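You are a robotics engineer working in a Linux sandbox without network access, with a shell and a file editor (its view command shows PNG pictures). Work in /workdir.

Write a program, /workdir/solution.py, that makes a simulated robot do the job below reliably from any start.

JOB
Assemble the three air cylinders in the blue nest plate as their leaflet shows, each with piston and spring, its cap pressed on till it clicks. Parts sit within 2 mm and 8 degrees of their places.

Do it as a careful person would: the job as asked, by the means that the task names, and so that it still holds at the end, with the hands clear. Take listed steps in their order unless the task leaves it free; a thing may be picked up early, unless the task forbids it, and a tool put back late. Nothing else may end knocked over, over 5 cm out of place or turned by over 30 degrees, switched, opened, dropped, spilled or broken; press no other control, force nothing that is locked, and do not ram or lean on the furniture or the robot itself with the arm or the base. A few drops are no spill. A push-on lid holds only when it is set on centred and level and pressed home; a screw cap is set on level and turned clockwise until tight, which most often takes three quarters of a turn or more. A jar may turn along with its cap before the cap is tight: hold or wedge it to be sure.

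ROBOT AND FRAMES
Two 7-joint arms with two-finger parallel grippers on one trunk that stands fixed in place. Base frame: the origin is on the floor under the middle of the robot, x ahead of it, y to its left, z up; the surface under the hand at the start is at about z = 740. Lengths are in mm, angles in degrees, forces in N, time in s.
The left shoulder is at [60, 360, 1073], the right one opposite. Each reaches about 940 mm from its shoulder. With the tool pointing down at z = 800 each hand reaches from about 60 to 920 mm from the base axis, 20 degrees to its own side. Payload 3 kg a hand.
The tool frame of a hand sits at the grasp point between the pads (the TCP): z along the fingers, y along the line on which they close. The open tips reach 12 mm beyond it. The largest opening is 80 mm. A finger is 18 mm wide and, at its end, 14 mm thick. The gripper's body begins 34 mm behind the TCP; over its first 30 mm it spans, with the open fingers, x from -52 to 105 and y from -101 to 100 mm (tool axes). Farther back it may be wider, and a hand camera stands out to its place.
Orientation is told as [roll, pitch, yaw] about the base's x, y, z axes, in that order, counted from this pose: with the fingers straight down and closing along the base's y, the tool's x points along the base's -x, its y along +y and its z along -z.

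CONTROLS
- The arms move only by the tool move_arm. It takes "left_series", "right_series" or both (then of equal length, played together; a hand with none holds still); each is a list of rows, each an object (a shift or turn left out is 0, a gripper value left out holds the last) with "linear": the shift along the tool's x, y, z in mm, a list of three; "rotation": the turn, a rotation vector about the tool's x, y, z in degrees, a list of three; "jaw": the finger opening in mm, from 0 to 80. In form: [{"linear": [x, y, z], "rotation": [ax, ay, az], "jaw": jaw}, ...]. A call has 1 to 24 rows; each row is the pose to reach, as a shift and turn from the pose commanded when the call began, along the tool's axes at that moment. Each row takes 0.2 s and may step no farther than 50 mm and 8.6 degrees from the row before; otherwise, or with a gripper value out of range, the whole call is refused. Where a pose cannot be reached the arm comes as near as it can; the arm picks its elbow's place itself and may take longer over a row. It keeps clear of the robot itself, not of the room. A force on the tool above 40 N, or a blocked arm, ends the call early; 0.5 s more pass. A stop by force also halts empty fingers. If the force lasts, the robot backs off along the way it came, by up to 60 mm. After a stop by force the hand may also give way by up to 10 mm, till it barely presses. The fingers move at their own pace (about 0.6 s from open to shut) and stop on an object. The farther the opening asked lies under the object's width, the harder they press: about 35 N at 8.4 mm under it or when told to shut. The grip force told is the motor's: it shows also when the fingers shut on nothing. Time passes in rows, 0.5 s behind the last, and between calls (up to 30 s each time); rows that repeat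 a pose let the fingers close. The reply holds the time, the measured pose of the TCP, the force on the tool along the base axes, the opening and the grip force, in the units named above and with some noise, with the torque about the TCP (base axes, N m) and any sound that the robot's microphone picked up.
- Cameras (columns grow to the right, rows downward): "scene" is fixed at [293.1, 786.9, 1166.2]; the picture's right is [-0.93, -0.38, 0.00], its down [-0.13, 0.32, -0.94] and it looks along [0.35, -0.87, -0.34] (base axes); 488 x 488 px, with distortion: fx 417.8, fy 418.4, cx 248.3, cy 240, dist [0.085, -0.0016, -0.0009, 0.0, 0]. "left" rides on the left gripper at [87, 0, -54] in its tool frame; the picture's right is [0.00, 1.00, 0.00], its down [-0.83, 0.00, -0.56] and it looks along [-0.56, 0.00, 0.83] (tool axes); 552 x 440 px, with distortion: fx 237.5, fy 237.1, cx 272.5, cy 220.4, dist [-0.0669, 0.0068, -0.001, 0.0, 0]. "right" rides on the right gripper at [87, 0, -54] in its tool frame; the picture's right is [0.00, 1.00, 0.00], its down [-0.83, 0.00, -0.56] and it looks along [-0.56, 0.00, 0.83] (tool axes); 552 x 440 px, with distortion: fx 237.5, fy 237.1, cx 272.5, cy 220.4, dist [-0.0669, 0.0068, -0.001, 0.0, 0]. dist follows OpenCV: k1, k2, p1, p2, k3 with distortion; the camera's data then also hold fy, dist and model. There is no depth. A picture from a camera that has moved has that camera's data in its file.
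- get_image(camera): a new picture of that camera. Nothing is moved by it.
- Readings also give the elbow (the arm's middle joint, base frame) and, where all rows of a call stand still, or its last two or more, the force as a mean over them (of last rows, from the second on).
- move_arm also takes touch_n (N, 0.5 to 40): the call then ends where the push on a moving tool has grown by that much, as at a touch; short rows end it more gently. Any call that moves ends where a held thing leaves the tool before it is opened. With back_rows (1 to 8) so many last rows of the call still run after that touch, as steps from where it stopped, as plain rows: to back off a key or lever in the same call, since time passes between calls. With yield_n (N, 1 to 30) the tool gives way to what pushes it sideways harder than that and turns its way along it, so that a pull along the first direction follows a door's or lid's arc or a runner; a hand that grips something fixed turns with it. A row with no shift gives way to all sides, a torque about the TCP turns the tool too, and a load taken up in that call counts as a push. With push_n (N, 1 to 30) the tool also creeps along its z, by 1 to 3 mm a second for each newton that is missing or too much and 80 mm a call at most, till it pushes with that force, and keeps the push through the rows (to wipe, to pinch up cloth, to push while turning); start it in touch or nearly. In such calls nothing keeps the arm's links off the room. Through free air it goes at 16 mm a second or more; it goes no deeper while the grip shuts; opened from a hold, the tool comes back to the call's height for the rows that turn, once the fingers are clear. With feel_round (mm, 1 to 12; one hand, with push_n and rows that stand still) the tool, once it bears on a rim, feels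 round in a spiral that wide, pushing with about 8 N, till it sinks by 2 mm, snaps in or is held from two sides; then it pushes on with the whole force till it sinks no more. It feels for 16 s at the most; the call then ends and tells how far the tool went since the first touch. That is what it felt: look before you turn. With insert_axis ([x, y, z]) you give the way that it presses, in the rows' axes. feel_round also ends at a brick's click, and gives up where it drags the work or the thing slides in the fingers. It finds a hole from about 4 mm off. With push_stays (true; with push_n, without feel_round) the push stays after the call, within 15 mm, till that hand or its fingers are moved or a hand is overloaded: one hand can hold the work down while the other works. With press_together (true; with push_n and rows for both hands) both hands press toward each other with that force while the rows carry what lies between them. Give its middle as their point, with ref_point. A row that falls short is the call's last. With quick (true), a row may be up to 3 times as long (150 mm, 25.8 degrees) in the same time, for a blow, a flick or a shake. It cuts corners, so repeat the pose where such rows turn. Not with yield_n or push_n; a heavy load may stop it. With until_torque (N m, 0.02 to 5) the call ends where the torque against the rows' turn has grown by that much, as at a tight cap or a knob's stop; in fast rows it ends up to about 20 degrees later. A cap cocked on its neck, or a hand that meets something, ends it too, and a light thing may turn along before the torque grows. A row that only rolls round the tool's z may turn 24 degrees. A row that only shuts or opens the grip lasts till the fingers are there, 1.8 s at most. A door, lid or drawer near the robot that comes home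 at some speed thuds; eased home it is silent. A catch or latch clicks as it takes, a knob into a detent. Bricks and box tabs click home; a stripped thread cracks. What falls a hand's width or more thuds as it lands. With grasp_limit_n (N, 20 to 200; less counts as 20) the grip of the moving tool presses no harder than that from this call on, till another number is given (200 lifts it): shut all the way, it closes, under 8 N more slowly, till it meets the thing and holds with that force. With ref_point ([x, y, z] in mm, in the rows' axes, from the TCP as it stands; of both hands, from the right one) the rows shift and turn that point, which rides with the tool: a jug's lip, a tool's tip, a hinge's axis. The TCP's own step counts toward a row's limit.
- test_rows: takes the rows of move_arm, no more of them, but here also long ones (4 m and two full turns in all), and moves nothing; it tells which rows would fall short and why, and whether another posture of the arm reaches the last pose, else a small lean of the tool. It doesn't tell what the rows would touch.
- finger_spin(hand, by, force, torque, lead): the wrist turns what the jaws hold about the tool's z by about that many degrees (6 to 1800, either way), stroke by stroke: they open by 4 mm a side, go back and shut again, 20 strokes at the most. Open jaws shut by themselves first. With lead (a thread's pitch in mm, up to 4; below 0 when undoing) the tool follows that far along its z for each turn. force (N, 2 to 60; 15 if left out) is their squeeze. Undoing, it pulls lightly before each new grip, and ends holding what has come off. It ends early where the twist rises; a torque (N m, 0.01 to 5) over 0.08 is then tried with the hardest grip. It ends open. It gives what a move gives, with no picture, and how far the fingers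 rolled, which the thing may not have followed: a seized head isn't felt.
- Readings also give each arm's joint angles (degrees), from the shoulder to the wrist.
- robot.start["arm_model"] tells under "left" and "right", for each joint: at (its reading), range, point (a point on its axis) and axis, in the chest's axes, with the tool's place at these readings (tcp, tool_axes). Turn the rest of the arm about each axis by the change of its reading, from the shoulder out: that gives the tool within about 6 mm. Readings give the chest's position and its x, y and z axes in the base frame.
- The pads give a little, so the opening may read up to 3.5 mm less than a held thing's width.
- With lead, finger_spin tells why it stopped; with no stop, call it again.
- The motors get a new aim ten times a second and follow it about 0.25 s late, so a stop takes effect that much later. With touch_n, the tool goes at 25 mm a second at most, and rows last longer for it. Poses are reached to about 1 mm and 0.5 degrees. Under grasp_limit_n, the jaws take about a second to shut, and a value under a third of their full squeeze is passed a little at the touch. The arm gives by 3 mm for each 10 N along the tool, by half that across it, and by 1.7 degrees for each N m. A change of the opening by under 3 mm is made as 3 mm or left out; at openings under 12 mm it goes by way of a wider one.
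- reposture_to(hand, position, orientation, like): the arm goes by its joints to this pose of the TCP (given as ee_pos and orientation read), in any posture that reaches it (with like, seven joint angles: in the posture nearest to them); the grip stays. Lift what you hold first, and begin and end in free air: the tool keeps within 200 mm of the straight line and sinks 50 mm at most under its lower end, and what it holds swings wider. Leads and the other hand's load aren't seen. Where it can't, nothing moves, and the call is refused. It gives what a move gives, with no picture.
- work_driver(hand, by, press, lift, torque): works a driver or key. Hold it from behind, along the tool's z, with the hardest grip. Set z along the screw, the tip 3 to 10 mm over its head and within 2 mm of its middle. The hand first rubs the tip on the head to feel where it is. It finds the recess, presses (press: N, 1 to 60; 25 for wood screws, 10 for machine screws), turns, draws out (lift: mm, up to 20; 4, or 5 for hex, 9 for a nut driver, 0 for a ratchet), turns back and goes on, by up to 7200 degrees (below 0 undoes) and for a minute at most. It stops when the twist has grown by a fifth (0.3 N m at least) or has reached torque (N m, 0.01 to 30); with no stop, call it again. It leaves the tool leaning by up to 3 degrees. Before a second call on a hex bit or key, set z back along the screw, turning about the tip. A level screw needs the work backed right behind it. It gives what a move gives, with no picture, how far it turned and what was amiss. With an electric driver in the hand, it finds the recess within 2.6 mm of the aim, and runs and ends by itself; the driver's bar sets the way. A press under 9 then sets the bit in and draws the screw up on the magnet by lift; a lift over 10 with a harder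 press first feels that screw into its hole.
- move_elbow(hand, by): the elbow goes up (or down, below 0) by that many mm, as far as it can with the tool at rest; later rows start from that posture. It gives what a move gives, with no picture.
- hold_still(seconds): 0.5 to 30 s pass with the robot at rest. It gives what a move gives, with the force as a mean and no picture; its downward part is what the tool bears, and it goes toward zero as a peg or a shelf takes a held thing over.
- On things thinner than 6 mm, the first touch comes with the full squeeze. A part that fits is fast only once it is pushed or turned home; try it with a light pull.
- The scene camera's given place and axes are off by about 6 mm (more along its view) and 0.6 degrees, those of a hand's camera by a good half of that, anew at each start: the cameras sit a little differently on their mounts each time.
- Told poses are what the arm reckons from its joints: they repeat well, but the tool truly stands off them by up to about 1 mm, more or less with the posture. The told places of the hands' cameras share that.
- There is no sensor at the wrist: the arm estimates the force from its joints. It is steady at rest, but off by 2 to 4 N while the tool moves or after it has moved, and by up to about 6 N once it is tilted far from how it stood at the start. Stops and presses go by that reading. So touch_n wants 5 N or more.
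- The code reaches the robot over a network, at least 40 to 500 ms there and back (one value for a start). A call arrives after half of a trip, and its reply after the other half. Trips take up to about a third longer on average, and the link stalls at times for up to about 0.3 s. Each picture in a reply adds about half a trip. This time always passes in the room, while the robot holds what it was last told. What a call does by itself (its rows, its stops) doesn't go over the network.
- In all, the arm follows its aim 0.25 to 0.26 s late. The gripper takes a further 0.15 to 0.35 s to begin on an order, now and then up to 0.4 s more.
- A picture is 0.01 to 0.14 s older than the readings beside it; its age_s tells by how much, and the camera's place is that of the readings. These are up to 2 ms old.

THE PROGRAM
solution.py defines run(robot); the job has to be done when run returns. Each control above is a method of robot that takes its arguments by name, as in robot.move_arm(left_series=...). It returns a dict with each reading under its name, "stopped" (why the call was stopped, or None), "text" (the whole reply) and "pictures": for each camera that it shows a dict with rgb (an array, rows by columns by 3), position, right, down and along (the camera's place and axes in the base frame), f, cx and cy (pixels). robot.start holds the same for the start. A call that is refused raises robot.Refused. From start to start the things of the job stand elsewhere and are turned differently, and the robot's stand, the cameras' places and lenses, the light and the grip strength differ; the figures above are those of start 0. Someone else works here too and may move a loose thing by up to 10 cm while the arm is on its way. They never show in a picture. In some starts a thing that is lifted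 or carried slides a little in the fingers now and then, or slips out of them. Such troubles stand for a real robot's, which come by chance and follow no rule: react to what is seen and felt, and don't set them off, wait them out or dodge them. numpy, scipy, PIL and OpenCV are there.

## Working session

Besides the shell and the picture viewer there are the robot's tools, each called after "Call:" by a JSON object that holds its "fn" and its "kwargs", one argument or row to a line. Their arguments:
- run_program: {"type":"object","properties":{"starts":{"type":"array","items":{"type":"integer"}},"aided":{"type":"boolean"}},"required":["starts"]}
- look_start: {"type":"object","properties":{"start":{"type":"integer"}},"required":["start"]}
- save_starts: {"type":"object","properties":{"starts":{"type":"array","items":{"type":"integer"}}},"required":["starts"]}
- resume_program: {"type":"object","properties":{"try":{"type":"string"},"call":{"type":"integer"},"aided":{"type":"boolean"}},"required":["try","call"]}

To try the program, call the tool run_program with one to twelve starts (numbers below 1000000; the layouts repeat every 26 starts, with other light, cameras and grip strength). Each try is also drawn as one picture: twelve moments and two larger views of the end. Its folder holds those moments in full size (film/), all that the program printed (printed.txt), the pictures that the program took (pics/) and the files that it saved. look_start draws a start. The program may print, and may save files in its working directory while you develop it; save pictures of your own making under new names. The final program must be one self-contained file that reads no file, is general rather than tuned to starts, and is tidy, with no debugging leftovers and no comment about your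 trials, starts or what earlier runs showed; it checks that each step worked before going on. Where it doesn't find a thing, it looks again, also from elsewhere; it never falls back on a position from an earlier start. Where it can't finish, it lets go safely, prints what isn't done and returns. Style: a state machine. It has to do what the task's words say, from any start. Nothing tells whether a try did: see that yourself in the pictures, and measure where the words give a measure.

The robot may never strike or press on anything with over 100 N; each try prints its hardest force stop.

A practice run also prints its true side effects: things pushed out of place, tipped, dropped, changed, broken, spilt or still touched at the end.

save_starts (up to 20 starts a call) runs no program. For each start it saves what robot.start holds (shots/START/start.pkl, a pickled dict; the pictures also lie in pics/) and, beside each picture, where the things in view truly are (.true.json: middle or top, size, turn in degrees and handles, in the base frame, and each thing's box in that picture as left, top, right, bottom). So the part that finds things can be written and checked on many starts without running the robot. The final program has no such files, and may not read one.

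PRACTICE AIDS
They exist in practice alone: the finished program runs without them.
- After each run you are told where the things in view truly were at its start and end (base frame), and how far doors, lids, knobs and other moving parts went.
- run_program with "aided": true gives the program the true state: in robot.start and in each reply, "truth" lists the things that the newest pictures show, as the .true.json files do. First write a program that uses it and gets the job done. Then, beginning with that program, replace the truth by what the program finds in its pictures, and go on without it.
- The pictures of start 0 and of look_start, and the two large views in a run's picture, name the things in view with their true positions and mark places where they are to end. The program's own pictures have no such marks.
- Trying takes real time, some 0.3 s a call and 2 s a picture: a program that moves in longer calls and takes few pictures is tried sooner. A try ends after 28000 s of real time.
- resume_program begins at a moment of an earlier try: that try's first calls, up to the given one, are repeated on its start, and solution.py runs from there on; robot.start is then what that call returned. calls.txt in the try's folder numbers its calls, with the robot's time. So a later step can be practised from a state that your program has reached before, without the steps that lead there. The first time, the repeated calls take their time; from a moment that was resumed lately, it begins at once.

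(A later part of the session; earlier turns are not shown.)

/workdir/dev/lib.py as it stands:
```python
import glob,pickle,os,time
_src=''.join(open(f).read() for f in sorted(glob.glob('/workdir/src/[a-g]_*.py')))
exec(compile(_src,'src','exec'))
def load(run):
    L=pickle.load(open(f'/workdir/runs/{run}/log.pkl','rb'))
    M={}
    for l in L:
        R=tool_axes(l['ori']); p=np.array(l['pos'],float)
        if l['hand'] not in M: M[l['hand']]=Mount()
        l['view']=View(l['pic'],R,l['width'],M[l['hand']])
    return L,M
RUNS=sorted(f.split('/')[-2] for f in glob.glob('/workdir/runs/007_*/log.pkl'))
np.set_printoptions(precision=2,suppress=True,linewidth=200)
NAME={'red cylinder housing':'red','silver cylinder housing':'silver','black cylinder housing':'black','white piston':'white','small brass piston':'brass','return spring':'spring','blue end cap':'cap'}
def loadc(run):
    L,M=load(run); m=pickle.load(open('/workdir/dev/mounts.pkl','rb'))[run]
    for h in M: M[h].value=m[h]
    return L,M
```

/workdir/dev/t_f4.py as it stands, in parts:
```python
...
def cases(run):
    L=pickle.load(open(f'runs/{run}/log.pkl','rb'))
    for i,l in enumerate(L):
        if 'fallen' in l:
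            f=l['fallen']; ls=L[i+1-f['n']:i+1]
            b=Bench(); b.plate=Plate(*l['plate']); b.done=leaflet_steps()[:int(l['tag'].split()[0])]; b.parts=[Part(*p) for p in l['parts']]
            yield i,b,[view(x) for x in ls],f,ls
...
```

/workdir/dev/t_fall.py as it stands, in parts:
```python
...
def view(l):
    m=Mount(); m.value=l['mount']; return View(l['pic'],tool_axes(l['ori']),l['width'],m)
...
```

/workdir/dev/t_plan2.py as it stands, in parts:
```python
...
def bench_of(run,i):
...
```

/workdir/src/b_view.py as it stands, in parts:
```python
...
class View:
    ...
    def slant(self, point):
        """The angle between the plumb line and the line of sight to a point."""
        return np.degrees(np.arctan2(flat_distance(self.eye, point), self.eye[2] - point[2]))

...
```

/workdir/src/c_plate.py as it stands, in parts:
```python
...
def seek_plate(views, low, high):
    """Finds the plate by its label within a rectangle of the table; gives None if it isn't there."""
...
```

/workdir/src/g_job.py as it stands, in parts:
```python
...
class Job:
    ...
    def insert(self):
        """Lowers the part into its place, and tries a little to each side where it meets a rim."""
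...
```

```bash
cd /workdir; ls dev runs; cat dev/build.sh dev/trace.py dev/t_f4.py dev/t_plan2.py dev/inj1.py dev/inj3.py dev/br.sh
```

```text
dev:
ba.py
base.py
br.sh
build.sh
cam.py
data.py
inj1.py
inj2.py
inj3.py
lib.py
m1.py
mounts.pkl
sheet.py
t_blob.py
t_chk.py
t_chk2.py
t_close.py
t_coil.py
t_col.py
t_det.py
t_det2.py
t_disc.py
t_disc2.py
t_f4.py
t_f5.py
t_f6.py
t_f7.py
t_f8.py
t_f9.py
t_fall.py
t_fall2.py
t_fall3.py
t_find.py
t_g1.py
t_g2.py
t_hand.py
t_inhand.py
t_leaf.py
t_ly.py
t_mounts.py
t_neg.py
t_plan.py
t_plan2.py
t_plate.py
t_plate2.py
t_spr.py
trace.py
x1.py
x2.py
x3.py
x4.py

runs:
003_start5
004_start5
005_start5
006_start5
007_start26
007_start30
007_start32
007_start35
007_start41
007_start42
007_start46
007_start49
008_start8
009_start8
010_start8
011_start8
012_start26
012_start8
013_start8
014_start15
014_start5
015_start0
015_start12
015_start16
015_start2
016_start20
016_start6
017_start20
018_start12
018_start16
018_start2
018_start20
#!/bin/bash
cd /workdir
if [ "$1" = final ]; then cat src/[a-z]_*.py > solution.py; else
{ cat src/[a-z]_*.py; echo; echo "STATES='survey take_bearings search seek_fallen search_everywhere choose inspect_part grasp carry follow_plate set_down insert press check let_go_of_nothing back_off finish report'.split()"; cat dev/trace.py; [ -n "$1" ] && cat "$1"; } > solution.py; fi
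python3 -c "import ast;ast.parse(open('solution.py').read())" && wc -l solution.py


# ======== development tracing
import pickle, time, traceback
np.set_printoptions(precision=1,suppress=True,linewidth=220)
LOG=[]; STATE=['']; JOB=[None]; T0=time.time(); OUT=[]; BRIEF=[]
def P(*a):
    OUT.append(' '.join(map(str,a))); print(*a,flush=True)
def B(*a):
    P(*a); BRIEF.append(OUT[-1].strip())
NAME={'red cylinder housing':'red','silver cylinder housing':'silver','black cylinder housing':'black','white piston':'white','small brass piston':'brass','return spring':'spring','blue end cap':'cap'}
def _truth(kind,near,r=40):
    seen={}
    for l in LOG[-4:]:
        for t in l['truth'] or []:
            if NAME.get(t['name'])==kind and flat_distance(t['centre'],near)<r: seen[tuple(t['centre'])]=(t['centre'],t['tilt'],t['yaw'])
    return list(seen.values())
def _look(self):
    rep=self.robot.get_image(camera=self.side); picture=rep['pictures'][self.side]
    class R:
        def get_image(s,camera): return rep
    robot,self.robot=self.robot,R()
    view=_look0(self); self.robot=robot
    j=JOB[0]; ld=self.load
    LOG.append(dict(tag='%d %s'%(len(j.bench.done),STATE[0]),hand=self.side,pic=picture,pos=self.read('ee_pos'),ori=self.read('orientation'),width=self.opening,truth=rep.get('truth'),mount=self.mount.value.copy(),load=ld and dict(kind=j.part.kind,grip=ld.grip,axis=ld.axis),plate=j.bench.plate and (j.bench.plate.centre,j.bench.plate.yaw),target=j.target,bias=self.bias,parts=[(p.kind,p.foot,p.score) for p in j.bench.parts],lost=dict(j.bench.lost)))
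    return view
_look0=Hand.look; Hand.look=_look
_send0=Hand.send; NCALL=[0]; CARRIED=[0.0,0.0]
def _send(self,rows,**o):
    p0=self.position
    try: return _send0(self,rows,**o)
    finally:
        if self.load: CARRIED[0]+=np.linalg.norm(self.position-p0); CARRIED[1]+=np.linalg.norm(self.position-p0)
        else: CARRIED[1]=0
        JOINTS.append((self.side,STATE[0],self.position,self.pose.yaw,self.pose.lean,self.read('joint angles'),self.read('joint angles')-self.easy_joints(self.pose),self.read('elbow')))
        r=self.reply; extra=[l for l in r['text'].split('\n') if not l.startswith(('left','right','chest','time','stopped','stops so'))]
        if r['stopped'] or extra or (o.get('touch_n') and STATE[0] in('insert','press')):
            j=JOB[0]; f=self.foot if self.load else self.position
            P('      call',f-(at_height(j.target,0) if j.target is not None and STATE[0] in('insert','press') else 0),'F',r[self.side+'_ft_force'],'w',self.opening,o.get('touch_n',''),(r['stopped'] or '').replace('the force on the tool changed by as much as was asked; the commanded pose now lies on the row\'s line, as far along as the tool got','TOUCH')[:200],extra or '')
Hand.send=_send
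_locate0=locate
def locate(view,shape,guess,reach):
    f,s=_locate0(view,shape,guess,reach)
    P('    locate#%d'%(len(LOG)-1),[k for k,v in {**SHAPES,'housing':HOUSING,'pocket':POCKET}.items() if v is shape][-1:],f,'d',(f-guess)[:2],'score %.2f slant %.0f'%(s,view.slant(f))); return f,s
_fp0=fit_plate
def fit_plate(view,guess,empty,**k):
    p,s=_fp0(view,guess,empty,**k); P('    plate#%d'%(len(LOG)-1),p.centre-guess.centre,'%.2f support %.2f'%(p.yaw-guess.yaw,s)); return p,s
_cal0=calibrate
def calibrate(views,guess,empty):
    p,s=_cal0(views,guess,empty); P('    cal',views[0].mount.value,p.centre,'%.1f'%p.yaw,np.round(100*s)); return p,s
_coil0=coil_in_bore
def coil_in_bore(view,foot):
    s=_coil0(view,foot); P('    coil %.2f'%s); return s
_note0=Bench.note
def _note(self,*a,**k):
    _note0(self,*a,**k); P('    parts',' '.join('%s(%d,%d)%.2f'%(p.kind,*p.foot[:2],p.score) for p in self.parts),'lost',dict(self.lost))
Bench.note=_note
_ff0=Bench.find_fallen
def _ff(self,views,kinds,centre,reach):
    p=_ff0(self,views,kinds,centre,reach); LOG[-1]['fallen']=dict(n=len(views),kinds=kinds,centre=centre,reach=reach)
    B('    fallen#%d'%(len(LOG)-1),*((p.kind,p.middle,'tilt %.0f bear %.0f score %.2f'%(tilt_of(p.axis),bearing(p.axis),p.score)) if p else ('None',centre[:2],'best %.2f'%BEST[0])),'true',_truth(p.kind if p else kinds[0],centre,75 if reach>20 else 15)); BEST[0]=0; return p
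BEST=[0]; _fit0=fit_fallen
def fit_fallen(*a):
    p=_fit0(*a); BEST[0]=max(BEST[0],p.score); return p
_uw0=Hand.unwind
def _uw(self):
    B('    UNWIND',self.side,self.position,self.read('joint angles')); _uw0(self); B('      ->',self.read('joint angles'))
Hand.unwind=_uw
JOINTS=[]
Bench.find_fallen=_ff
_pd0=Bench.put_down
def _pd(self,hand,spot,lean):
    p=_pd0(self,hand,spot,lean)
    if p: P('    put_down',spot[:2],'yaw %.0f lean %.0f tilt %.0f'%(p.yaw,p.lean,tilt_of(p.axes@hand.load.axis)))
    return p
Bench.put_down=_pd
def _wrap(name):
    f=getattr(Job,name)
    def g(self):
        STATE[0]=name; h=self.hand
        (B if name in 'search search_everywhere follow_plate set_down back_off'.split() or name=='grasp' and self.part.fallen else P)('[%d] %s %s t=%.0f'%(len(self.bench.done),name,h.side,h.reply['time']), ('yaw %.0f lean %.0f'%(self.plan.yaw,self.plan.lean)) if name in('grasp','insert') else '', ('%s %s'%(self.part.kind,self.part.foot[:2])) if name=='inspect_part' else '')
        try: return f(self)
        except (Slipped,Blocked) as e: B('  !!',type(e).__name__,name,self.part and self.part.kind,self.hand.position,'carried %.0f (this %.0f)'%tuple(CARRIED),(self.hand.reply['stopped'] or '')[:110]); raise
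    setattr(Job,name,g)
for _n in STATES: 
    if hasattr(Job,_n): _wrap(_n)
_hs0=Load.has_slid
def _hs(self,later):
    r=_hs0(self,later)
    if r: B('    SLID#%d'%(len(LOG)-1),JOB[0].part.kind)
    return r
Load.has_slid=_hs
def main(robot): JOB[0].run()
def run(robot):
    JOB[0]=Job(robot)
    try: main(robot)
    except Exception: B(traceback.format_exc())
    pickle.dump(LOG,open('log.pkl','wb')); pickle.dump(JOINTS,open('joints.pkl','wb'))
    open('brief.txt','w').write('\n'.join(BRIEF)+'\ncarried %.0f\n'%CARRIED[0])
    print(('\n'+' '*400)*7+'\n'+OUT[-1],'done',len(JOB[0].bench.done),JOB[0].trouble)
import sys; sys.path.insert(0,'dev')
from t_fall import *
def cases(run):
    L=pickle.load(open(f'runs/{run}/log.pkl','rb'))
    for i,l in enumerate(L):
        if 'fallen' in l:
            f=l['fallen']; ls=L[i+1-f['n']:i+1]
            b=Bench(); b.plate=Plate(*l['plate']); b.done=leaflet_steps()[:int(l['tag'].split()[0])]; b.parts=[Part(*p) for p in l['parts']]
            yield i,b,[view(x) for x in ls],f,ls
if __name__=='__main__':
    rows=[]
    for run,ids in (('016_start6',(65,111,129,133,73)),('015_start12',(75,))):
        for i,b,vs,f,ls in cases(run):
            if i in ids:
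                p=b.find_fallen(vs,['spring'],f['centre'],f['reach']); print(i,p.middle,p.score)
                rows.append(np.hstack([np.hstack([draw(v,p,20,4),draw(v,Part('spring',p.foot),20,4)*0+cv2.resize(v.rgb[...,::-1][int(round(v.project(p.middle)[1]))-20:int(round(v.project(p.middle)[1]))+20,int(round(v.project(p.middle)[0]))-20:int(round(v.project(p.middle)[0]))+20],None,fx=4,fy=4,interpolation=cv2.INTER_CUBIC)]) for v in (vs+vs)[:4]]))
    cv2.imwrite('/tmp/s.png',np.vstack(rows))
import sys; sys.path.insert(0,'dev')
from t_f4 import *
def bench_of(run,i):
    L=pickle.load(open(f'runs/{run}/log.pkl','rb'))
    M={l['hand']:l['mount'] for l in L}
    for l in L: l['mount']=M[l['hand']]
    vs=[view(l) for l in L[:41] if l['tag'].endswith('survey') or l['pos'][2]>880 and l['pos'][0]>700]
    b=Bench(); b.leaflet=find_leaflet(vs); b.plate=Plate(*L[41]['plate']); b.note(vs,*AREA)
    b.plate=Plate(*L[i]['plate']); b.parts=[Part(*p) for p in L[i]['parts']]; b.done=leaflet_steps()[:int(L[i]['tag'].split()[0])]
    class Rb: start=pickle.load(open('shots/8/start.pkl','rb'))
    return b,Hand(Rb,'left'),Hand(Rb,'right')
if __name__=='__main__':
    b,hl,hr=bench_of('016_start6',133)
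    print([(p.kind,p.foot[:2],round(p.score,2)) for p in b.parts if flat_distance(p.foot,[349,81])<150])
    p=Part('spring',np.array([349,81,746.4])-5.75*direction(81),.37,direction(81))
    b.parts=[q for q in b.parts if q.sure]
    for h in (hl,hr):
        for pose,o,q in islice(b.recoveries(h,p),0,120,20): print(h.side,pose.position,round(pose.yaw),pose.lean)


# ======== development: let go of parts during carries
INJ={3:1,4:1,5:1,6:1,7:1,8:1}
_send1=Hand.send
def _send2(self,rows,**o):
    j=JOB[0]; k=len(j.bench.done)
    if self.load and STATE[0]=='carry' and INJ.get(k,0)>0 and len(rows)>=4 and abs(rows[-1]['linear'][0])+abs(rows[-1]['linear'][1])>50:
        INJ[k]-=1
        rows=rows[:4]; rows[0]['jaw']=self.opening+7
        _send1(self,rows,**o)
        raise Slipped
    return _send1(self,rows,**o)
Hand.send=_send2


# ======== development: let go of parts over the plate
INJ={1:1,3:1,5:1,6:1,8:1,10:1}; RNG=np.random.default_rng()
_send1=Hand.send
def _send2(self,rows,**o):
    j=JOB[0]; k=len(j.bench.done)
    if self.load and STATE[0]=='insert' and INJ.get(k,0)>0 and len(rows)>=5 and not o:
        INJ[k]-=1; n=RNG.integers(0,2)
        f=RNG.uniform(0.5,1.0)
        rows=[dict(r,linear=[f*x for x in r['linear']]) for r in rows[:4]]; rows[n]['jaw']=self.opening+7
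        _send1(self,rows,**o)
        B('   dropped at',j.bench.plate.local(self.foot)[:2]-POCKETS[j.step.colour])
        raise Slipped
    return _send1(self,rows,**o)
Hand.send=_send2
_count0=Job.count
def _count(self,what):
    n=_count0(self,what)
    return n*2 if what in('search','everywhere') and n>1 else n
Job.count=_count
def _fail(self,trouble):
    B('FAILED',trouble,'- going on'); 
    if self.hand.load or self.hand.reply['time']>1500: self.trouble=trouble; return self.finish
    self.bench.done.append(self.step); self.bench.lost.clear(); return self.choose
Job.fail=_fail
#!/bin/bash
# compact brief
sed -E 's/ (left|right) t=/ t=/; s/true \[\]//; s/\.0([],)])/\1/g; s/ +/ /g; s/carried [0-9]+ //' "$1" | grep -v "^fallen#[0-9]* None.*best 0.[0-3][0-9] $" | cut -c1-${2:-150}
```

```bash
cd /workdir; cat dev/t_fall.py | head -80; cat dev/t_g1.py | head -50; for r in runs/018_*; do echo $r; tail -5 $r/printed.txt | cut -c1-250; done
```

```text
import sys; sys.path.insert(0,'dev')
from lib import *
def view(l):
    m=Mount(); m.value=l['mount']; return View(l['pic'],tool_axes(l['ori']),l['width'],m)
def draw(v,part,size=32,scale=4):
    u,w=np.round(v.project(part.middle)).astype(int)
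    im=cv2.copyMakeBorder(v.rgb,200,200,200,200,0)[np.clip(w,-100,540)+200-size:np.clip(w,-100,540)+200+size,np.clip(u,-100,650)+200-size:np.clip(u,-100,650)+200+size,::-1]
    im=cv2.resize(im,None,fx=scale,fy=scale,interpolation=cv2.INTER_CUBIC)
    p,t,l=part.shape.contour; s=unit(v.eye-part.middle); f=frames(part.axis,s)
    wt=l[int(round(np.degrees(np.arccos(s@part.axis))/5))]
    for q in (v.project(part.foot+p[wt>0]@f)-[u-size,w-size]+.5)*scale: cv2.circle(im,tuple(q.astype(int)),1,(255,0,255),-1)
    return im
if __name__=='__main__':
    L=pickle.load(open('runs/010_start8/log.pkl','rb'))
    rows=[]
    for ids,c in ((range(122,127),(425,-60)),(range(141,146),(559,89))):
        vs=[view(L[i]) for i in ids]; plate=Plate(*L[ids[-1]]['plate']); c=np.array([*c,TABLE])
        st=leaflet_steps()[:6]
        parts=[Part(s.kind,at_height(plate.pocket(s.colour),s.seat)) for s in st]+[Part('spring',np.array([671,52,740.]))]
        rel=Relief(c,plate,parts)
        g=level_grid(c[:2]-110,c[:2]+110,TABLE+3,1.5)
        cl=cv2.blur(from_above(vs,g,stand_out)[...,0],(5,5))>0.3
        spots=g[cl|(plate.gap(g)<15)]
        for kind in ('spring','white','brass','cap','silver','black','red'):
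            t=time.time(); p=find_fallen(vs,kind,rel,spots)
            print(kind,len(spots),p.middle,'tilt %.0f bearing %.0f score %.2f'%(tilt_of(p.axis),bearing(p.axis),p.score),'%.1fs'%(time.time()-t))
            if kind=='spring': rows.append(np.hstack([draw(v,p) for v in vs]))
    cv2.imwrite('/tmp/s.png',np.vstack(rows))
import sys; sys.path.insert(0,'dev')
from t_f4 import *
rows=[]
def crop(v,p,size=45,scale=3):
    u,w=np.round(v.project(np.array(p,float))).astype(int); u,w=np.clip(u,-100,650),np.clip(w,-100,540)
    im=cv2.copyMakeBorder(v.rgb,200,200,200,200,0)[w+200-size:w+200+size,u+200-size:u+200+size,::-1]
    return cv2.resize(im,None,fx=scale,fy=scale,interpolation=cv2.INTER_CUBIC)
if __name__=='__main__':
  for run,ids,p in (('018_start20',(186,),(591,315,764)),('018_start2',(352,),(782,366,746)),('018_start2',(352,),(714.8,332.7,764)),('018_start2',(427,),(591.6,357.9,768))):
    for i,b,vs,f,ls in cases(run):
        if i in ids:
            rows.append(np.hstack([crop(v,p) for v in (vs*4)[:4]])); print(run,i,len(vs),f,[ '%.2f'%best_place([v],SPRING,np.array(p)-[0,0,6.],2,.5)[1] for v in vs])
  cv2.imwrite('/tmp/s.png',np.vstack(rows))
runs/018_start12
                                                                                                                                                                                                                                                          
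                                                                                                                                                                                                                                                          
                                                                                                                                                                                                                                                          
                                                                                                                                                                                                                                                          
[12] report left t=2625   done 12 None
runs/018_start16
                                                                                                                                                                                                                                                          
                                                                                                                                                                                                                                                          
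                                                                                                                                                                                                                                                          
                                                                                                                                                                                                                                                          
[12] report left t=1594   done 12 None
runs/018_start2
                                                                                                                                                                                                                                                          
                                                                                                                                                                                                                                                          
                                                                                                                                                                                                                                                          
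                                                                                                                                                                                                                                                          
[8] report left t=2220   done 8 a part could not be found
runs/018_start20
                                                                                                                                                                                                                                                          
                                                                                                                                                                                                                                                          
                                                                                                                                                                                                                                                          
                                                                                                                                                                                                                                                          
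[12] report left t=1553   done 12 None
```

```bash
cd /workdir; for r in runs/018_*; do echo "== $r"; dev/br.sh $r/brief.txt 140 | head -90; done
```

```text
== runs/018_start12
SLID#43 red
[0] set_down t=171
dropped at [-5.8 -7.8]
!! Slipped insert silver [549.6 69.3 824.3] (this 680)
[1] search t=262
fallen#62 silver [565.3 56.8 770.4] tilt 3 bear 155 score 0.72 true [([565, 56, 770], 0, 38)]
fallen#66 silver [565.3 56.8 770.2] tilt 1 bear 150 score 0.70 true [([565, 56, 770], 0, 38)]
[1] grasp t=314 yaw -71 lean 0
[1] set_down t=338
[2] search t=390
dropped at [-1.9 -3.4]
!! Slipped insert white [544.5 11.3 837.3] (this 390)
[3] search t=475
fallen#96 None [541. 15.9] best 0.41 
fallen#100 None [542. 75.3] best 0.44 
[3] search t=556
fallen#118 spring [433.5 115.9 745.8] tilt 0 bear 0 score 0.75 true [([433, 114, 746], 0, 126)]
fallen#122 spring [433.5 115.9 745.8] tilt 0 bear 0 score 0.75 true [([433, 114, 746], 0, 126)]
[3] set_down t=805
[4] search_everywhere t=856
fallen#195 None [ 774.7 -101.6] best 0.43 
UNWIND left [535.7 110.9 829.8] [ 148.4 -41.3 -122.1 125.6 -53.8 44.1 -41.4]
-> [ 23.2 -8.4 0.5 144.8 0.4 43.6 -0.6]
fallen#203 None [541.7 75.7] best 0.28 true [([540, 12, 772], 0, 117)]
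fallen#207 white [571. -8.1 777. ] tilt 0 bear 0 score 0.65 true [([540, 12, 772], 0, 117), ([571, -9, 777], 0, -180)]
fallen#211 white [571.1 -8. 777. ] tilt 0 bear 0 score 0.64 true [([571, -9, 777], 0, -180)]
[4] grasp t=1137 yaw -36 lean 0
[4] set_down t=1158
dropped at [-3.2 -8.3]
!! Slipped insert brass [550.7 133.7 836.8] (this 478)
[5] search t=1251
fallen#231 brass [574.9 122.5 777. ] tilt 0 bear 0 score 0.54 
fallen#235 brass [575.1 123.2 777. ] tilt 0 bear 0 score 0.59 true [([575, 122, 777], 0, -89)]
[5] grasp t=1302 yaw -25 lean 0
[5] set_down t=1322
!! Slipped grasp brass [425.1 180.2 835.3] (this 58) stopped in row 4 (left hand): the held thing left the tool; the commanded pose is now t
[5] search t=1350
SLID#250 spring
[6] set_down t=1429
dropped at [ -8.3 -10.4]
!! Slipped insert spring [551.3 4.7 816.5] (this 402)
[6] search t=1479
fallen#265 spring [588.9 -52.6 745.8] tilt 180 bear 2 score 0.63 true [([581, -17, 764], 0, 77), ([588, -53, 746], 0, -169)]
fallen#269 spring [588.6 -52.8 745.8] tilt 0 bear 0 score 0.65 true [([588, -53, 746], 0, -169)]
[7] search t=1584
fallen#282 spring [581.2 -15.7 763.8] tilt 0 bear 0 score 0.81 true [([580, -15, 764], 0, 77)]
fallen#286 spring [581.2 -15.7 763.8] tilt 0 bear 0 score 0.84 true [([580, -15, 764], 0, 77)]
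[7] grasp t=1632 yaw 33 lean 0
[7] set_down t=1651
[8] search_everywhere t=1703
SLID#334 spring
[8] set_down t=1865
SLID#337 spring
[8] set_down t=1910
dropped at [-2.9 -6.4]
!! Slipped insert spring [549.8 134. 816.4] (this 246)
[8] search t=1956
fallen#352 spring [580.6 118.9 763.8] tilt 0 bear 0 score 0.81 true [([580, 118, 764], 0, 133)]
fallen#356 spring [580.6 118.9 763.8] tilt 0 bear 0 score 0.84 true [([580, 118, 764], 0, 133)]
[8] grasp t=2002 yaw -25 lean 0
[8] set_down t=2022
!! Slipped carry spring [613.7 199.5 815.4] (this 249) stopped in row 8 (left hand): the held thing left the tool; the commanded pose is now
[8] search t=2057
SLID#368 spring
[8] set_down t=2109
!! Slipped grasp cap [518. 292.5 818. ] (this 60) stopped in row 5 (left hand): the held thing left the tool; the commanded pose is now the 
[9] search t=2176
SLID#382 cap
[9] set_down t=2217
dropped at [ 8.7 -10.2]
!! Slipped insert cap [552.7 83. 818.7] (this 502)
[10] search t=2321
fallen#401 cap [569.3 99.1 768.1] tilt 26 bear 45 score 0.77 true [([569, 98, 769], 26, 111)]
fallen#405 cap [569.6 99.2 768.1] tilt 26 bear 49 score 0.76 true [([569, 98, 769], 26, 111)]
fallen#409 cap [569.7 98.9 768.9] tilt 26 bear 49 score 0.76 true [([569, 98, 769], 26, 111), ([540, 12, 777], 0, -9)]
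fallen#413 cap [569.6 99.1 768.2] tilt 25 bear 50 score 0.76 true [([569, 98, 769], 26, 111)]
fallen#417 None [541.1 12.1] best 0.39 true [([540, 12, 777], 0, -9)]
fallen#421 cap [569.7 99.1 767.9] tilt 25 bear 42 score 0.74 true [([569, 98, 769], 26, 111)]
fallen#425 cap [569.6 99. 768.1] tilt 26 bear 50 score 0.76 true [([569, 98, 769], 26, 111)]
[10] grasp t=2493 yaw -110 lean 0
[10] set_down t=2517
carried 14455
== runs/018_start16
[0] search t=154
dropped at [-8.2 8.8]
!! Slipped insert silver [452.9 155.2 822.5] (this 288)
[1] search t=242
fallen#65 silver [465.6 153.5 770. ] tilt 1 bear 178 score 0.78 true [([465, 154, 770], 0, 90)]
fallen#69 silver [465.1 153.1 769.8] tilt 1 bear 177 score 0.74 true [([465, 154, 770], 0, 90)]
[1] grasp t=294 yaw -67 lean 0
[1] set_down t=318
dropped at [-11.7 21.3]
!! Slipped insert white [510.9 188.1 838.3] (this 218)
[3] search t=440
fallen#93 white [565. 115.2 747.2] tilt 101 bear -113 score 0.68 true [([565, 116, 747], 101, -66)]
fallen#97 white [565. 115.4 747.2] tilt 101 bear -114 score 0.69 true [([565, 116, 747], 101, -66)]
[3] grasp t=491 yaw 66 lean 20
[3] set_down t=511
dropped at [-5.3 22.1]
!! Slipped insert brass [412.6 103.2 837.2] (this 381)
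[5] search t=643
fallen#121 brass [451.9 63.5 746.4] tilt 97 bear -49 score 0.60 true [([452, 64, 746], 98, 41)]
fallen#125 brass [451.1 64.5 746.4] tilt 97 bear -50 score 0.60 true [([452, 64, 746], 98, 41)]
[5] grasp t=696 yaw -50 lean 0
[5] set_down t=716
[5] search t=735
fallen#136 brass [626.3 213.7 746.2] tilt 97 bear 73 score 0.62 true [([626, 214, 746], 98, 164)]
fallen#140 brass [625.8 213.7 746.2] tilt 97 bear 74 score 0.62 true [([626, 214, 746], 98, 164)]
[5] grasp t=786 yaw -106 lean 25
[5] set_down t=811
!! Slipped carry spring [577.1 194.1 814.6] (this 214) stopped in row 7 (left hand): the held thing left the tool; the commanded pose is now
[6] search t=889
dropped at [-8.2 15.5]
!! Slipped insert spring [504.2 190.5 815.8] (this 163)
[6] search t=937
fallen#167 spring [515.5 186.4 763.8] tilt 0 bear 0 score 0.83 true [([515, 187, 764], 0, -178)]
fallen#171 spring [515.5 186.4 763.8] tilt 0 bear 0 score 0.92 true [([515, 187, 764], 0, -178)]
[6] grasp t=985 yaw -21 lean 0
[6] set_down t=1005
dropped at [-3. 15.2]
!! Slipped insert spring [406.1 107. 815.1] (this 385)
[8] search t=1125
[8] search_everywhere t=1139
[8] search_everywhere t=1266
FAILED a part could not be found - going on
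dropped at [-15. 16.7]
!! Slipped insert cap [463.2 154. 818.5] (this 392)
[10] search t=1398
fallen#251 cap [480.3 152.1 764. ] tilt 3 bear 29 score 0.78 true [([480, 152, 764], 0, 93)]
fallen#255 cap [480.5 151.9 763.4] tilt 3 bear 140 score 0.78 true [([480, 152, 764], 0, 93)]
[10] grasp t=1452 yaw -46 lean -5
[10] set_down t=1475
carried 7471
== runs/018_start2
dropped at [24.8 5.3]
!! Slipped insert silver [684.4 382.4 823.8] (this 551)
[1] search t=386
fallen#116 None [785.4 252.9] best 0.41 
fallen#120 silver [695.8 382.9 769.9] tilt 1 bear 144 score 0.79 true [([696, 383, 770], 0, 137)]
fallen#124 silver [695.6 383. 770. ] tilt 2 bear -166 score 0.72 true [([696, 383, 770], 0, 137)]
[1] grasp t=464 yaw 2 lean 0
[1] set_down t=485
!! Slipped grasp black [696.3 131.2 823.4] (this 60) stopped in row 6 (left hand): the held thing left the tool; the commanded pose is now t
[2] search t=551
fallen#140 cap [578.5 188. 745.8] tilt 0 bear 0 score 0.83 true [([579, 188, 746], 0, -11)]
fallen#144 cap [578.4 188. 745.8] tilt 0 bear 0 score 0.83 true [([579, 188, 746], 0, -11)]
SLID#146 cap
[2] set_down t=624
dropped at [15.6 3.8]
!! Slipped insert white [614.1 393.7 838. ] (this 551)
[3] search t=712
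fallen#165 white [644. 486.8 747.3] tilt 101 bear -12 score 0.73 true [([645, 487, 747], 101, -33)]
fallen#169 white [644. 486.7 747.3] tilt 101 bear -12 score 0.72 true [([645, 487, 747], 101, -33)]
[3] grasp t=761 yaw -12 lean 0
[3] search t=774
fallen#178 white [644.1 486.7 747.3] tilt 101 bear -12 score 0.71 true [([645, 487, 747], 101, -33)]
fallen#182 white [644. 486.9 747.3] tilt 101 bear -13 score 0.72 true [([645, 487, 747], 101, -33)]
[3] grasp t=827 yaw -13 lean 0
[3] search t=840
fallen#191 white [644.1 486.8 747.3] tilt 101 bear -13 score 0.72 true [([645, 487, 747], 101, -33)]
fallen#195 white [644.1 486.7 747.3] tilt 101 bear -14 score 0.72 true [([645, 487, 747], 101, -33)]
[3] grasp t=891 yaw -14 lean 0
[3] set_down t=910
[3] search t=930
fallen#206 white [437.2 225.5 747.3] tilt 101 bear 75 score 0.68 true [([438, 226, 747], 101, -3)]
fallen#210 white [437.3 225.4 747.3] tilt 101 bear 77 score 0.69 true [([438, 226, 747], 101, -3)]
[3] grasp t=980 yaw -103 lean 20
[3] set_down t=1003
dropped at [18.8 4.2]
!! Slipped insert brass [739.8 371. 837.1] (this 488)
[5] search t=1136
fallen#234 brass [783.3 374.4 746.2] tilt 97 bear 5 score 0.59 true [([784, 374, 746], 98, 88)]
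fallen#238 brass [783.1 374.4 746.2] tilt 97 bear 5 score 0.56 true [([784, 374, 746], 98, 88)]
[5] grasp t=1173 yaw 5 lean 5
[5] set_down t=1190
[5] search t=1206
fallen#249 brass [545.3 274.3 746.2] tilt 97 bear 73 score 0.64 true [([546, 274, 746], 98, 162)]
fallen#253 brass [545.2 274.2 746.2] tilt 97 bear 73 score 0.64 true [([546, 274, 746], 98, 162)]
[5] grasp t=1253 yaw 73 lean 0
[5] set_down t=1269
[5] search t=1285
fallen#264 brass [432.7 212.6 746.2] tilt 97 bear 65 score 0.62 true [([433, 213, 746], 97, 154)]
fallen#268 brass [432.8 212.6 746.2] tilt 97 bear 66 score 0.61 true [([433, 213, 746], 97, 154)]
[5] grasp t=1337 yaw -114 lean 25
[5] set_down t=1361
!! Slipped grasp brass [545.9 241.1 836.8] (this 60) stopped in row 6 (left hand): the held thing left the tool; the commanded pose is now t
[5] search t=1393
fallen#280 brass [551.2 277.7 746.3] tilt 97 bear 79 score 0.64 true [([552, 278, 746], 98, 151)]
fallen#284 brass [551.2 277.7 746.3] tilt 97 bear 79 score 0.63 true [([552, 278, 746], 98, 151)]
[5] grasp t=1439 yaw -101 lean 0
[5] set_down t=1461
[5] search t=1476
fallen#295 brass [408.3 233. 746.3] tilt 97 bear 163 score 0.59 true [([409, 233, 746], 98, 158)]
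fallen#299 brass [408.3 233.9 746.3] tilt 97 bear 160 score 0.58 true [([409, 233, 746], 98, 158)]
[5] grasp t=1528 yaw -20 lean 25
[5] set_down t=1548
UNWIND left [401.4 236.6 829.9] [ -76.3 33.2 74.4 159.3 -123.6 23. 90.5]
-> [ 22.5 -8.5 1.2 144.8 0.2 43.6 -0.2]
dropped at [13.5 3.9]
!! Slipped insert spring [612.2 394. 816.7] (this 493)
[6] search t=1642
fallen#319 spring [650.2 396.4 780.8] tilt 0 bear 0 score 0.61 true [([651, 396, 781], 0, -28)]
fallen#323 spring [649.7 396.4 780.8] tilt 0 bear 0 score 0.68 true [([651, 396, 781], 0, -28)]
[6] grasp t=1688 yaw -26 lean 0
[6] set_down t=1708
dropped at [2.3 1. ]
!! Slipped insert spring [722.7 370.7 815.6] (this 734)
[8] search t=1840
fallen#348 spring [729.1 344.9 764.3] tilt 100 bear 111 score 0.59 true [([782, 366, 746], 90, 80)]
fallen#352 spring [714.8 332.7 764.6] tilt 82 bear 50 score 0.50 
[8] grasp t=1885 yaw 50 lean 25
[8] search_everywhere t=1920
fallen#399 spring [729. 344.8 765.9] tilt 100 bear 111 score 0.56 true [([782, 366, 746], 90, 80)]
fallen#403 None [729. 344.8] best 0.48 
fallen#407 None [720.1 370.6] best 0.45 true [([782, 366, 746], 90, 80), ([661, 381, 765], 0, 14)]
fallen#415 spring [798.5 171.8 746.4] tilt 90 bear -129 score 0.54 
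fallen#423 spring [597. 356.8 766.2] tilt 85 bear -118 score 0.49 true [([600, 393, 765], 0, 2), ([661, 381, 765], 0, 14)]
fallen#427 spring [591.6 357.9 768.8] tilt 113 bear -135 score 0.59 
[8] grasp t=2189 yaw 45 lean 15
[8] search_everywhere t=2216
FAILED a part could not be found - going on
carried 10447
== runs/018_start20
dropped at [-14.7 -17.5]
!! Slipped insert silver [566.6 237.3 823.2] (this 197)
[1] search t=202
fallen#59 silver [574. 228.4 770.3] tilt 3 bear 122 score 0.73 true [([574, 228, 770], 0, 112)]
fallen#63 silver [574. 228.7 770.3] tilt 1 bear 140 score 0.68 true [([574, 228, 770], 0, 112)]
[1] grasp t=250 yaw -4 lean 0
[1] set_down t=270
dropped at [ -1.7 -13.6]
!! Slipped insert white [552.9 190.2 838.2] (this 186)
[3] search t=378
fallen#87 white [579.7 180.4 777.3] tilt 1 bear -163 score 0.65 true [([579, 180, 777], 0, -124)]
fallen#91 white [579.5 180.4 776.4] tilt 2 bear 111 score 0.64 true [([579, 180, 777], 0, -124)]
[3] grasp t=424 yaw -19 lean 0
[3] set_down t=442
dropped at [ 1.2 -0.6]
!! Slipped insert brass [566. 317.1 836.3] (this 522)
[5] search t=565
fallen#115 brass [669.7 285.5 746.3] tilt 97 bear -38 score 0.55 true [([670, 284, 746], 98, -134)]
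fallen#119 brass [670.3 285.2 746.3] tilt 97 bear -40 score 0.57 true [([670, 284, 746], 98, -134)]
[5] grasp t=610 yaw -40 lean 0
[5] set_down t=629
[5] search t=647
fallen#130 brass [401.5 163.6 746.2] tilt 97 bear -116 score 0.57 true [([401, 163, 746], 97, 148)]
fallen#134 brass [401.5 163.5 746.2] tilt 97 bear -117 score 0.61 true [([401, 163, 746], 97, 148)]
[5] grasp t=691 yaw 63 lean 25
[5] set_down t=708
dropped at [ -2.5 -15.6]
!! Slipped insert spring [555. 189. 814.9] (this 262)
[6] search t=796
fallen#154 spring [593.2 178.7 746.4] tilt 90 bear 171 score 0.62 true [([594, 178, 746], 90, -101)]
fallen#158 spring [593.2 179.4 746.4] tilt 90 bear 171 score 0.69 true [([594, 178, 746], 90, -101)]
[6] grasp t=842 yaw -9 lean -40
[6] set_down t=861
dropped at [ 0.8 -0.8]
!! Slipped insert spring [566.3 316.7 816.9] (this 457)
[8] search t=981
fallen#186 None [565.1 316. ] best 0.38 true [([591, 315, 764], 0, 177), ([553, 255, 765], 0, -90)]
fallen#190 None [552.2 255.3] best 0.34 true [([591, 315, 764], 0, 177), ([553, 255, 765], 0, -90), ([540, 194, 765], 0, -176)]
fallen#194 None [539.4 194.7] best 0.47 true [([553, 255, 765], 0, -90), ([540, 194, 765], 0, -176)]
[8] search_everywhere t=1077
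UNWIND left [398.5 540.8 885.6] [ 74.8 41.3 -94.1 154.1 60.4 48.9 -41.7]
-> [ 23.6 -8.6 0.1 144.9 0.1 43.6 0. ]
fallen#244 None [565.1 316. ] best 0.34 true [([591, 315, 764], 0, 177), ([553, 255, 765], 0, -90)]
fallen#252 None [552.5 255.4] best 0.37 true [([591, 315, 764], 0, 177), ([553, 255, 765], 0, -90), ([540, 194, 765], 0, -176)]
fallen#256 None [539.8 194.8] best 0.45 true [([553, 255, 765], 0, -90), ([540, 194, 765], 0, -176)]
[8] search_everywhere t=1302
FAILED a part could not be found - going on
dropped at [-11.4 -11.9]
!! Slipped insert cap [561.8 241.8 818.1] (this 315)
[10] search t=1382
fallen#275 cap [579.4 220.7 763.2] tilt 2 bear 169 score 0.79 true [([579, 220, 764], 0, -133), ([539, 194, 777], 0, 142)]
fallen#279 cap [579.4 221.3 763.6] tilt 3 bear -86 score 0.77 true [([579, 220, 764], 0, -133)]
[10] grasp t=1431 yaw -15 lean 0
[10] set_down t=1452
carried 8806
```

```bash
cd /workdir; cat dev/lib.py | head -30; cat > /tmp/a.py <<'E'
import sys; sys.path.insert(0,'dev')
from t_plan2 import *
for i,b,vs,f,ls in cases('018_start2'):
    if i>340: print(i,f['centre'],f['reach'],len(vs),[ (l['pos'][:2].round().tolist(),round(v.slant(f['centre']))) for l,v in zip(ls,vs)])
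L=pickle.load(open('runs/018_start2/log.pkl','rb'))
print([(i,l['tag']) for i,l in enumerate(L) if 335<i<350])
b,hl,hr=bench_of('018_start2',344)
print(b.leaflet, L[0]['plate'],L[20]['plate'],L[41]['plate'],L[344]['plate'])
E
python3 /tmp/a.py; grep -n -A12 "^\[3\] grasp left t=761" runs/018_start2/printed.txt | cut -c1-220
```

```text
import glob,pickle,os,time
_src=''.join(open(f).read() for f in sorted(glob.glob('/workdir/src/[a-g]_*.py')))
exec(compile(_src,'src','exec'))
def load(run):
    L=pickle.load(open(f'/workdir/runs/{run}/log.pkl','rb'))
    M={}
    for l in L:
        R=tool_axes(l['ori']); p=np.array(l['pos'],float)
        if l['hand'] not in M: M[l['hand']]=Mount()
        l['view']=View(l['pic'],R,l['width'],M[l['hand']])
    return L,M
RUNS=sorted(f.split('/')[-2] for f in glob.glob('/workdir/runs/007_*/log.pkl'))
np.set_printoptions(precision=2,suppress=True,linewidth=200)
NAME={'red cylinder housing':'red','silver cylinder housing':'silver','black cylinder housing':'black','white piston':'white','small brass piston':'brass','return spring':'spring','blue end cap':'cap'}
def loadc(run):
    L,M=load(run); m=pickle.load(open('/workdir/dev/mounts.pkl','rb'))[run]
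    for h in M: M[h].value=m[h]
    return L,M
348 [783.21 364.21 750.  ] 65 4 [([802.0, 361.0], 23), ([813.0, 360.0], 18), ([794.0, 364.0], 29), ([803.0, 365.0], 23)]
352 [729.13 344.92 764.3 ] 14 4 [([736.0, 305.0], 24), ([795.0, 344.0], 10), ([755.0, 354.0], 29), ([738.0, 385.0], 23)]
399 [783.74 363.8  750.  ] 65 4 [([803.0, 364.0], 24), ([812.0, 360.0], 18), ([793.0, 364.0], 30), ([802.0, 364.0], 24)]
403 [729.01 344.84 765.91] 14 4 [([735.0, 304.0], 24), ([794.0, 343.0], 10), ([755.0, 354.0], 30), ([737.0, 385.0], 24)]
407 [720.12 370.55 750.  ] 65 4 [([726.0, 343.0], 24), ([780.0, 350.0], 10), ([730.0, 374.0], 30), ([724.0, 397.0], 24)]
411 [818.13 268.03 750.  ] 65 4 [([810.0, 270.0], 28), ([818.0, 268.0], 26), ([802.0, 265.0], 30), ([810.0, 267.0], 28)]
415 [786.64 198.99 750.  ] 65 4 [([806.0, 198.0], 24), ([766.0, 148.0], 10), ([797.0, 199.0], 30), ([806.0, 198.0], 24)]
419 [798.47 171.8  746.39] 14 4 [([811.0, 171.0], 24), ([804.0, 171.0], 26), ([790.0, 170.0], 30), ([812.0, 174.0], 24)]
423 [658.3  382.01 750.  ] 65 4 [([664.0, 355.0], 24), ([719.0, 362.0], 10), ([667.0, 386.0], 30), ([662.0, 409.0], 24)]
427 [596.97 356.82 766.15] 14 4 [([604.0, 316.0], 24), ([662.0, 333.0], 10), ([623.0, 366.0], 30), ([605.0, 397.0], 24)]
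[(336, '8 carry'), (337, '8 check'), (338, '8 check'), (339, '8 check'), (340, '8 search'), (341, '8 search'), (342, '8 search'), (343, '8 search'), (344, '8 search'), (345, '8 seek_fallen'), (346, '8 seek_fallen'), (347, '8 seek_fallen'), (348, '8 seek_fallen'), (349, '8 seek_fallen')]
Leaflet(foot=array([792.,  76., 740.]), yaw=np.float64(1.0)) None (array([656., 375., 758.]), np.float64(-9.0)) (array([779.37, 386.61, 758.  ]), np.float64(-180.72265364276768)) (array([658.22, 376.56, 757.36]), np.float64(-10.380098063984219))
144:[3] grasp left t=761 yaw -12 lean 0 
145-      call [659.5 483.8 765.5] F [-1.4, -1.9, 1.7] w 14.6 6 stopped in row 4 (left hand): TOUCH 
146-[3] search left t=774  
147-    plate#174 [ 0.4 -0.6 -0.4] -1.40 support 0.85
148-    plate#174 [ 0.5 -0.4 -0.4] -1.40 support 0.99
149-    parts cap(666,255)0.96 brass(555,66)0.81 spring(711,9)0.72 cap(512,8)0.96 cap(379,104)0.95 white(579,-90)0.89 spring(529,-143)0.60 spring(494,117)0.43 spring(430,-136)0.39 spring(494,162)0.35 lost {'white': 1}
150-[3] seek_fallen left t=789  
151-    fallen#178 white [644.1 486.7 747.3] tilt 101 bear -12 score 0.71 true [([645.0, 487.0, 747.0], 101, -33.0)]
152-    fallen#182 white [644.  486.9 747.3] tilt 101 bear -13 score 0.72 true [([645.0, 487.0, 747.0], 101, -33.0)]
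153-[3] grasp left t=827 yaw -13 lean 0 
154-      call [658.9 483.5 763.8] F [-0.5, -1.5, -1.0] w 15.0 6 stopped in row 4 (left hand): TOUCH 
155-[3] search left t=840  
156-    plate#187 [-0.3 -0.1 -0.5] -1.39 support 0.83
```

```bash
cd /workdir; grep -n -E "cal |survey|take_bear" runs/018_start2/printed.txt | cut -c1-220; grep -h -E "cal " runs/01[4-8]*/printed.txt | cut -c1-200
```

```text
1:[0] survey left t=0  
2:[0] take_bearings right t=44  
3:    cal [ 5.2 -4.2  1.7 -0.1 -0.2  0.   0.7] [658.5 377.5 758. ] -10.6 [95. 87.  0. 90. 89. 89. 98. 92.]
4:    cal [-1.1  6.1  9.9 -2.8 -2.   0.3 -1.6] [779.4 386.6 758. ] -180.7 [21. 12. 38. 44. 41. 13. 17. 30.]
5:    cal [-4.2  2.3 -4.4  0.3 -1.1  1.7  1.5] [841.7 441.9 758. ] -1.7 [27. 21. 26. 19. 30. 17. 28. 24.]
6:    cal [-0.6  0.9 -0.9 -1.5 -0.3  0.3  0.5] [843. 449. 758.] 0.8 [20. 16. 24. 20. 21. 21. 21. 23.]
7:[0] survey left t=174  
8:[0] take_bearings right t=218  
9:    cal [ 5.2 -4.   1.5 -0.1 -0.3  0.1  0.3] [658.9 377.1 758. ] -10.6 [95. 92. 43. 91. 90. 87. 98. 92.]
10:    cal [ 0.4  0.6 -1.5 -0.1  0.5 -0.1  1.1] [658.4 376.9 758. ] -10.4 [99. 96. 98. 99. 99. 97. 99. 98.]
    cal [-2.1 -0.2  2.5 -0.2  0.1 -0.1  0.3] [692.4 177.3 758. ] -92.5 [98. 97. 98. 98. 98. 98. 96. 98.]
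    cal [-0.4  3.8  4.9 -0.  -0.1  0.2  1.2] [692.1 177.7 758. ] -92.4 [98. 98. 98. 98. 98. 98. 98. 98.]
    cal [ 3.3 -1.6 -5.4  0.  -0.3 -0.1  0.5] [578.8 190.1 758. ] -90.1 [98. 99. 98. 99. 99. 98. 99. 99.]
    cal [ 4.5  0.8 -3.4 -0.   0.2  0.1  1. ] [577.8 190.9 758. ] -90.0 [98. 99. 99. 99. 99. 99. 98. 99.]
    cal [-0.8  3.   0.5 -0.2  0.1  0.1  0.3] [ 646.3 -232.2  758. ] -79.7 [97. 97. 98. 97. 95. 97. 97. 98.]
    cal [ 0.4  0.7  2.5  0.   0.2 -0.1  1. ] [ 647.  -231.9  758. ] -79.8 [97. 98. 98. 97. 98. 96. 98. 98.]
    cal [ 1.3 -1.7 -0.3  0.4 -0.   0.2  0.3] [547.2  73.9 758. ] 88.8 [98. 98. 98. 96. 98. 97. 98. 98.]
    cal [-0.5 -2.7 -2.9  0.2 -0.   0.2  1. ] [547.1  75.2 758. ] 88.8 [98. 98. 98. 98. 98. 98. 98. 98.]
    cal [-0.   2.  -1.1  0.3 -0.1 -0.3  2.8] [421.   48.8 758. ] 141.1 [ 7.  7.  6. 10.  0. 10.  9.  6.]
    cal [ 6.   3.1 -8.1 -0.3 -0.  -0.3  0.8] [395.6 131.3 758. ] -139.8 [96. 96. 97. 96. 97. 97. 97. 96.]
    cal [ 6.   3.1 -8.3 -0.3 -0.  -0.4  0.5] [395.5 131.2 758. ] -139.7 [98. 98. 98. 97. 98. 97. 98. 97.]
    cal [ 0.1  0.5 -5.3 -0.3  0.1 -0.1  1.5] [396.5 131.4 758. ] -139.8 [99. 98. 99. 99. 99. 99. 97. 99.]
    cal [ 5.2 -3.9  2.  -0.2 -0.3  0.1  0.8] [659.  377.1 758. ] -10.7 [95. 85.  0. 90. 90. 89. 98. 91.]
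    cal [ 0.4  0.7 -1.4 -0.1  0.4 -0.   1.3] [658.2 376.8 758. ] -10.5 [99. 97. 99. 99. 99. 97. 99. 99.]
    cal [ 2.2  0.8  0.8 -0.2  0.2  0.   0.4] [557.9 254.  758. ] 78.1 [98. 98. 98. 98. 97. 98. 98. 98.]
    cal [-0.1  0.7  5.6 -0.   0.1 -0.3  0.9] [557.5 254.3 758. ] 78.2 [97. 97. 98. 98. 98. 98. 97. 97.]
    cal [ 5.6  1.5 -5.7 -0.5 -0.  -0.5  0.2] [595.2 210.6 758. ] -72.9 [96. 97. 95. 95. 98. 96. 98. 98.]
    cal [ 2.4  4.  -3.2 -0.5  0.2  0.1  0.5] [594.8 210.2 758. ] -72.7 [98. 98. 98. 98. 98. 98. 96. 99.]
    cal [ 1.3 -1.8 -0.4  0.4 -0.   0.3  0.3] [547.3  73.8 758. ] 88.8 [97. 98. 98. 97. 98. 97. 98. 98.]
    cal [-0.3 -2.7 -2.9  0.2 -0.   0.3  0.9] [547.   75.2 758. ] 88.8 [98. 98. 98. 98. 98. 98. 98. 98.]
    cal [ 6.   3.2 -8.  -0.3 -0.  -0.4  0.8] [436.5 160.3 758. ] -139.4 [98. 98. 98. 97. 98. 97. 98. 98.]
    cal [-0.   0.5 -5.5 -0.3  0.1 -0.1  1.4] [437.5 160.4 758. ] -139.5 [99. 99. 99. 99. 98. 99. 99. 99.]
    cal [ 5.2 -4.2  1.7 -0.1 -0.2  0.   0.7] [658.5 377.5 758. ] -10.6 [95. 87.  0. 90. 89. 89. 98. 92.]
    cal [-1.1  6.1  9.9 -2.8 -2.   0.3 -1.6] [779.4 386.6 758. ] -180.7 [21. 12. 38. 44. 41. 13. 17. 30.]
    cal [-4.2  2.3 -4.4  0.3 -1.1  1.7  1.5] [841.7 441.9 758. ] -1.7 [27. 21. 26. 19. 30. 17. 28. 24.]
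    cal [-0.6  0.9 -0.9 -1.5 -0.3  0.3  0.5] [843. 449. 758.] 0.8 [20. 16. 24. 20. 21. 21. 21. 23.]
    cal [ 5.2 -4.   1.5 -0.1 -0.3  0.1  0.3] [658.9 377.1 758. ] -10.6 [95. 92. 43. 91. 90. 87. 98. 92.]
    cal [ 0.4  0.6 -1.5 -0.1  0.5 -0.1  1.1] [658.4 376.9 758. ] -10.4 [99. 96. 98. 99. 99. 97. 99. 98.]
    cal [ 1.8  0.7  0.3 -0.2  0.2  0.   0.1] [558.2 254.3 758. ] 78.1 [98. 98. 97. 98. 98. 98. 98. 98.]
    cal [ 0.   0.9  5.6 -0.   0.  -0.2  1. ] [557.4 254.5 758. ] 78.1 [97. 98. 98. 97. 98. 98. 98. 98.]
```

```bash
cd /workdir; cat > /tmp/a.py <<'E'
import sys; sys.path.insert(0,'dev')
from t_plan2 import *
L=pickle.load(open('runs/018_start2/log.pkl','rb'))
for i in range(18,44): print(i,L[i]['hand'],L[i]['tag'],L[i]['pos'].round(),L[i]['ori'].round(),L[i]['plate'] and L[i]['plate'][0].round())
i=40
v=view(L[i]); c=L[i]['plate'][0]
import inspect
p=seek_plate([v],c[:2]-120,c[:2]+120); print(p)
cv2.imwrite('/tmp/s.png',np.hstack([L[k]['pic']['rgb'][...,::-1] for k in (39,40)]))
E
python3 /tmp/a.py
```

```text
18 right 0 take_bearings [790. -44. 885.] [-0.  0. 14.] [656. 375. 758.]
19 right 0 take_bearings [ 790. -185.  886.] [-0.  0. 14.] [656. 375. 758.]
20 right 0 take_bearings [ 792. -339.  886.] [-0.  0.  2.] [656. 375. 758.]
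21 right 0 take_bearings [485. 193. 914.] [  0.   0. 121.] [656. 375. 758.]
22 right 0 take_bearings [454. 236. 914.] [ 0.  0. 51.] [656. 375. 758.]
23 right 0 take_bearings [502. 184. 914.] [ 0. 22. 51.] [656. 375. 758.]
24 right 0 take_bearings [514. 200. 885.] [ 0.  0. 51.] [656. 375. 758.]
25 right 0 take_bearings [533. 223. 925.] [  0. -22.  51.] [656. 375. 758.]
26 right 0 take_bearings [562. 148. 915.] [ 0.  0. 51.] [656. 375. 758.]
27 right 0 take_bearings [514. 170. 914.] [  0.   0. -19.] [656. 375. 758.]
28 right 0 take_bearings [521. 207. 955.] [ 0.  0. 51.] [656. 375. 758.]
29 left 0 take_bearings [792. 448. 885.] [-0.  0.  7.] [659. 377. 758.]
30 left 0 take_bearings [791. 316. 886.] [-0. -0. -3.] [659. 377. 758.]
31 left 0 take_bearings [790. 185. 887.] [  0.   0. -14.] [659. 377. 758.]
32 left 0 take_bearings [787.  54. 886.] [  0.   0. -23.] [659. 377. 758.]
33 left 0 take_bearings [664. 397. 852.] [ 0.  0. 72.] [659. 377. 758.]
34 left 0 take_bearings [676. 448. 851.] [0. 0. 2.] [659. 377. 758.]
35 left 0 take_bearings [668. 378. 852.] [ 0. 22.  2.] [659. 377. 758.]
36 left 0 take_bearings [688. 378. 822.] [0. 0. 2.] [659. 377. 758.]
37 left 0 take_bearings [718. 380. 861.] [  0. -22.   2.] [659. 377. 758.]
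38 left 0 take_bearings [680. 308. 852.] [-0. -0.  2.] [659. 377. 758.]
39 left 0 take_bearings [666. 358. 852.] [  0.  -0. -68.] [659. 377. 758.]
40 left 0 take_bearings [699. 379. 892.] [ 0. -0.  2.] [659. 377. 758.]
41 left 0 take_bearings [725. 403. 867.] [-0. -0. 72.] [779. 387. 758.]
42 left 0 take_bearings [736. 454. 868.] [0. 0. 2.] [779. 387. 758.]
43 left 0 take_bearings [729. 384. 868.] [-0. 22.  2.] [779. 387. 758.]
Plate(centre=array([778.55, 389.48, 758.  ]), yaw=np.float64(-180.0))
```

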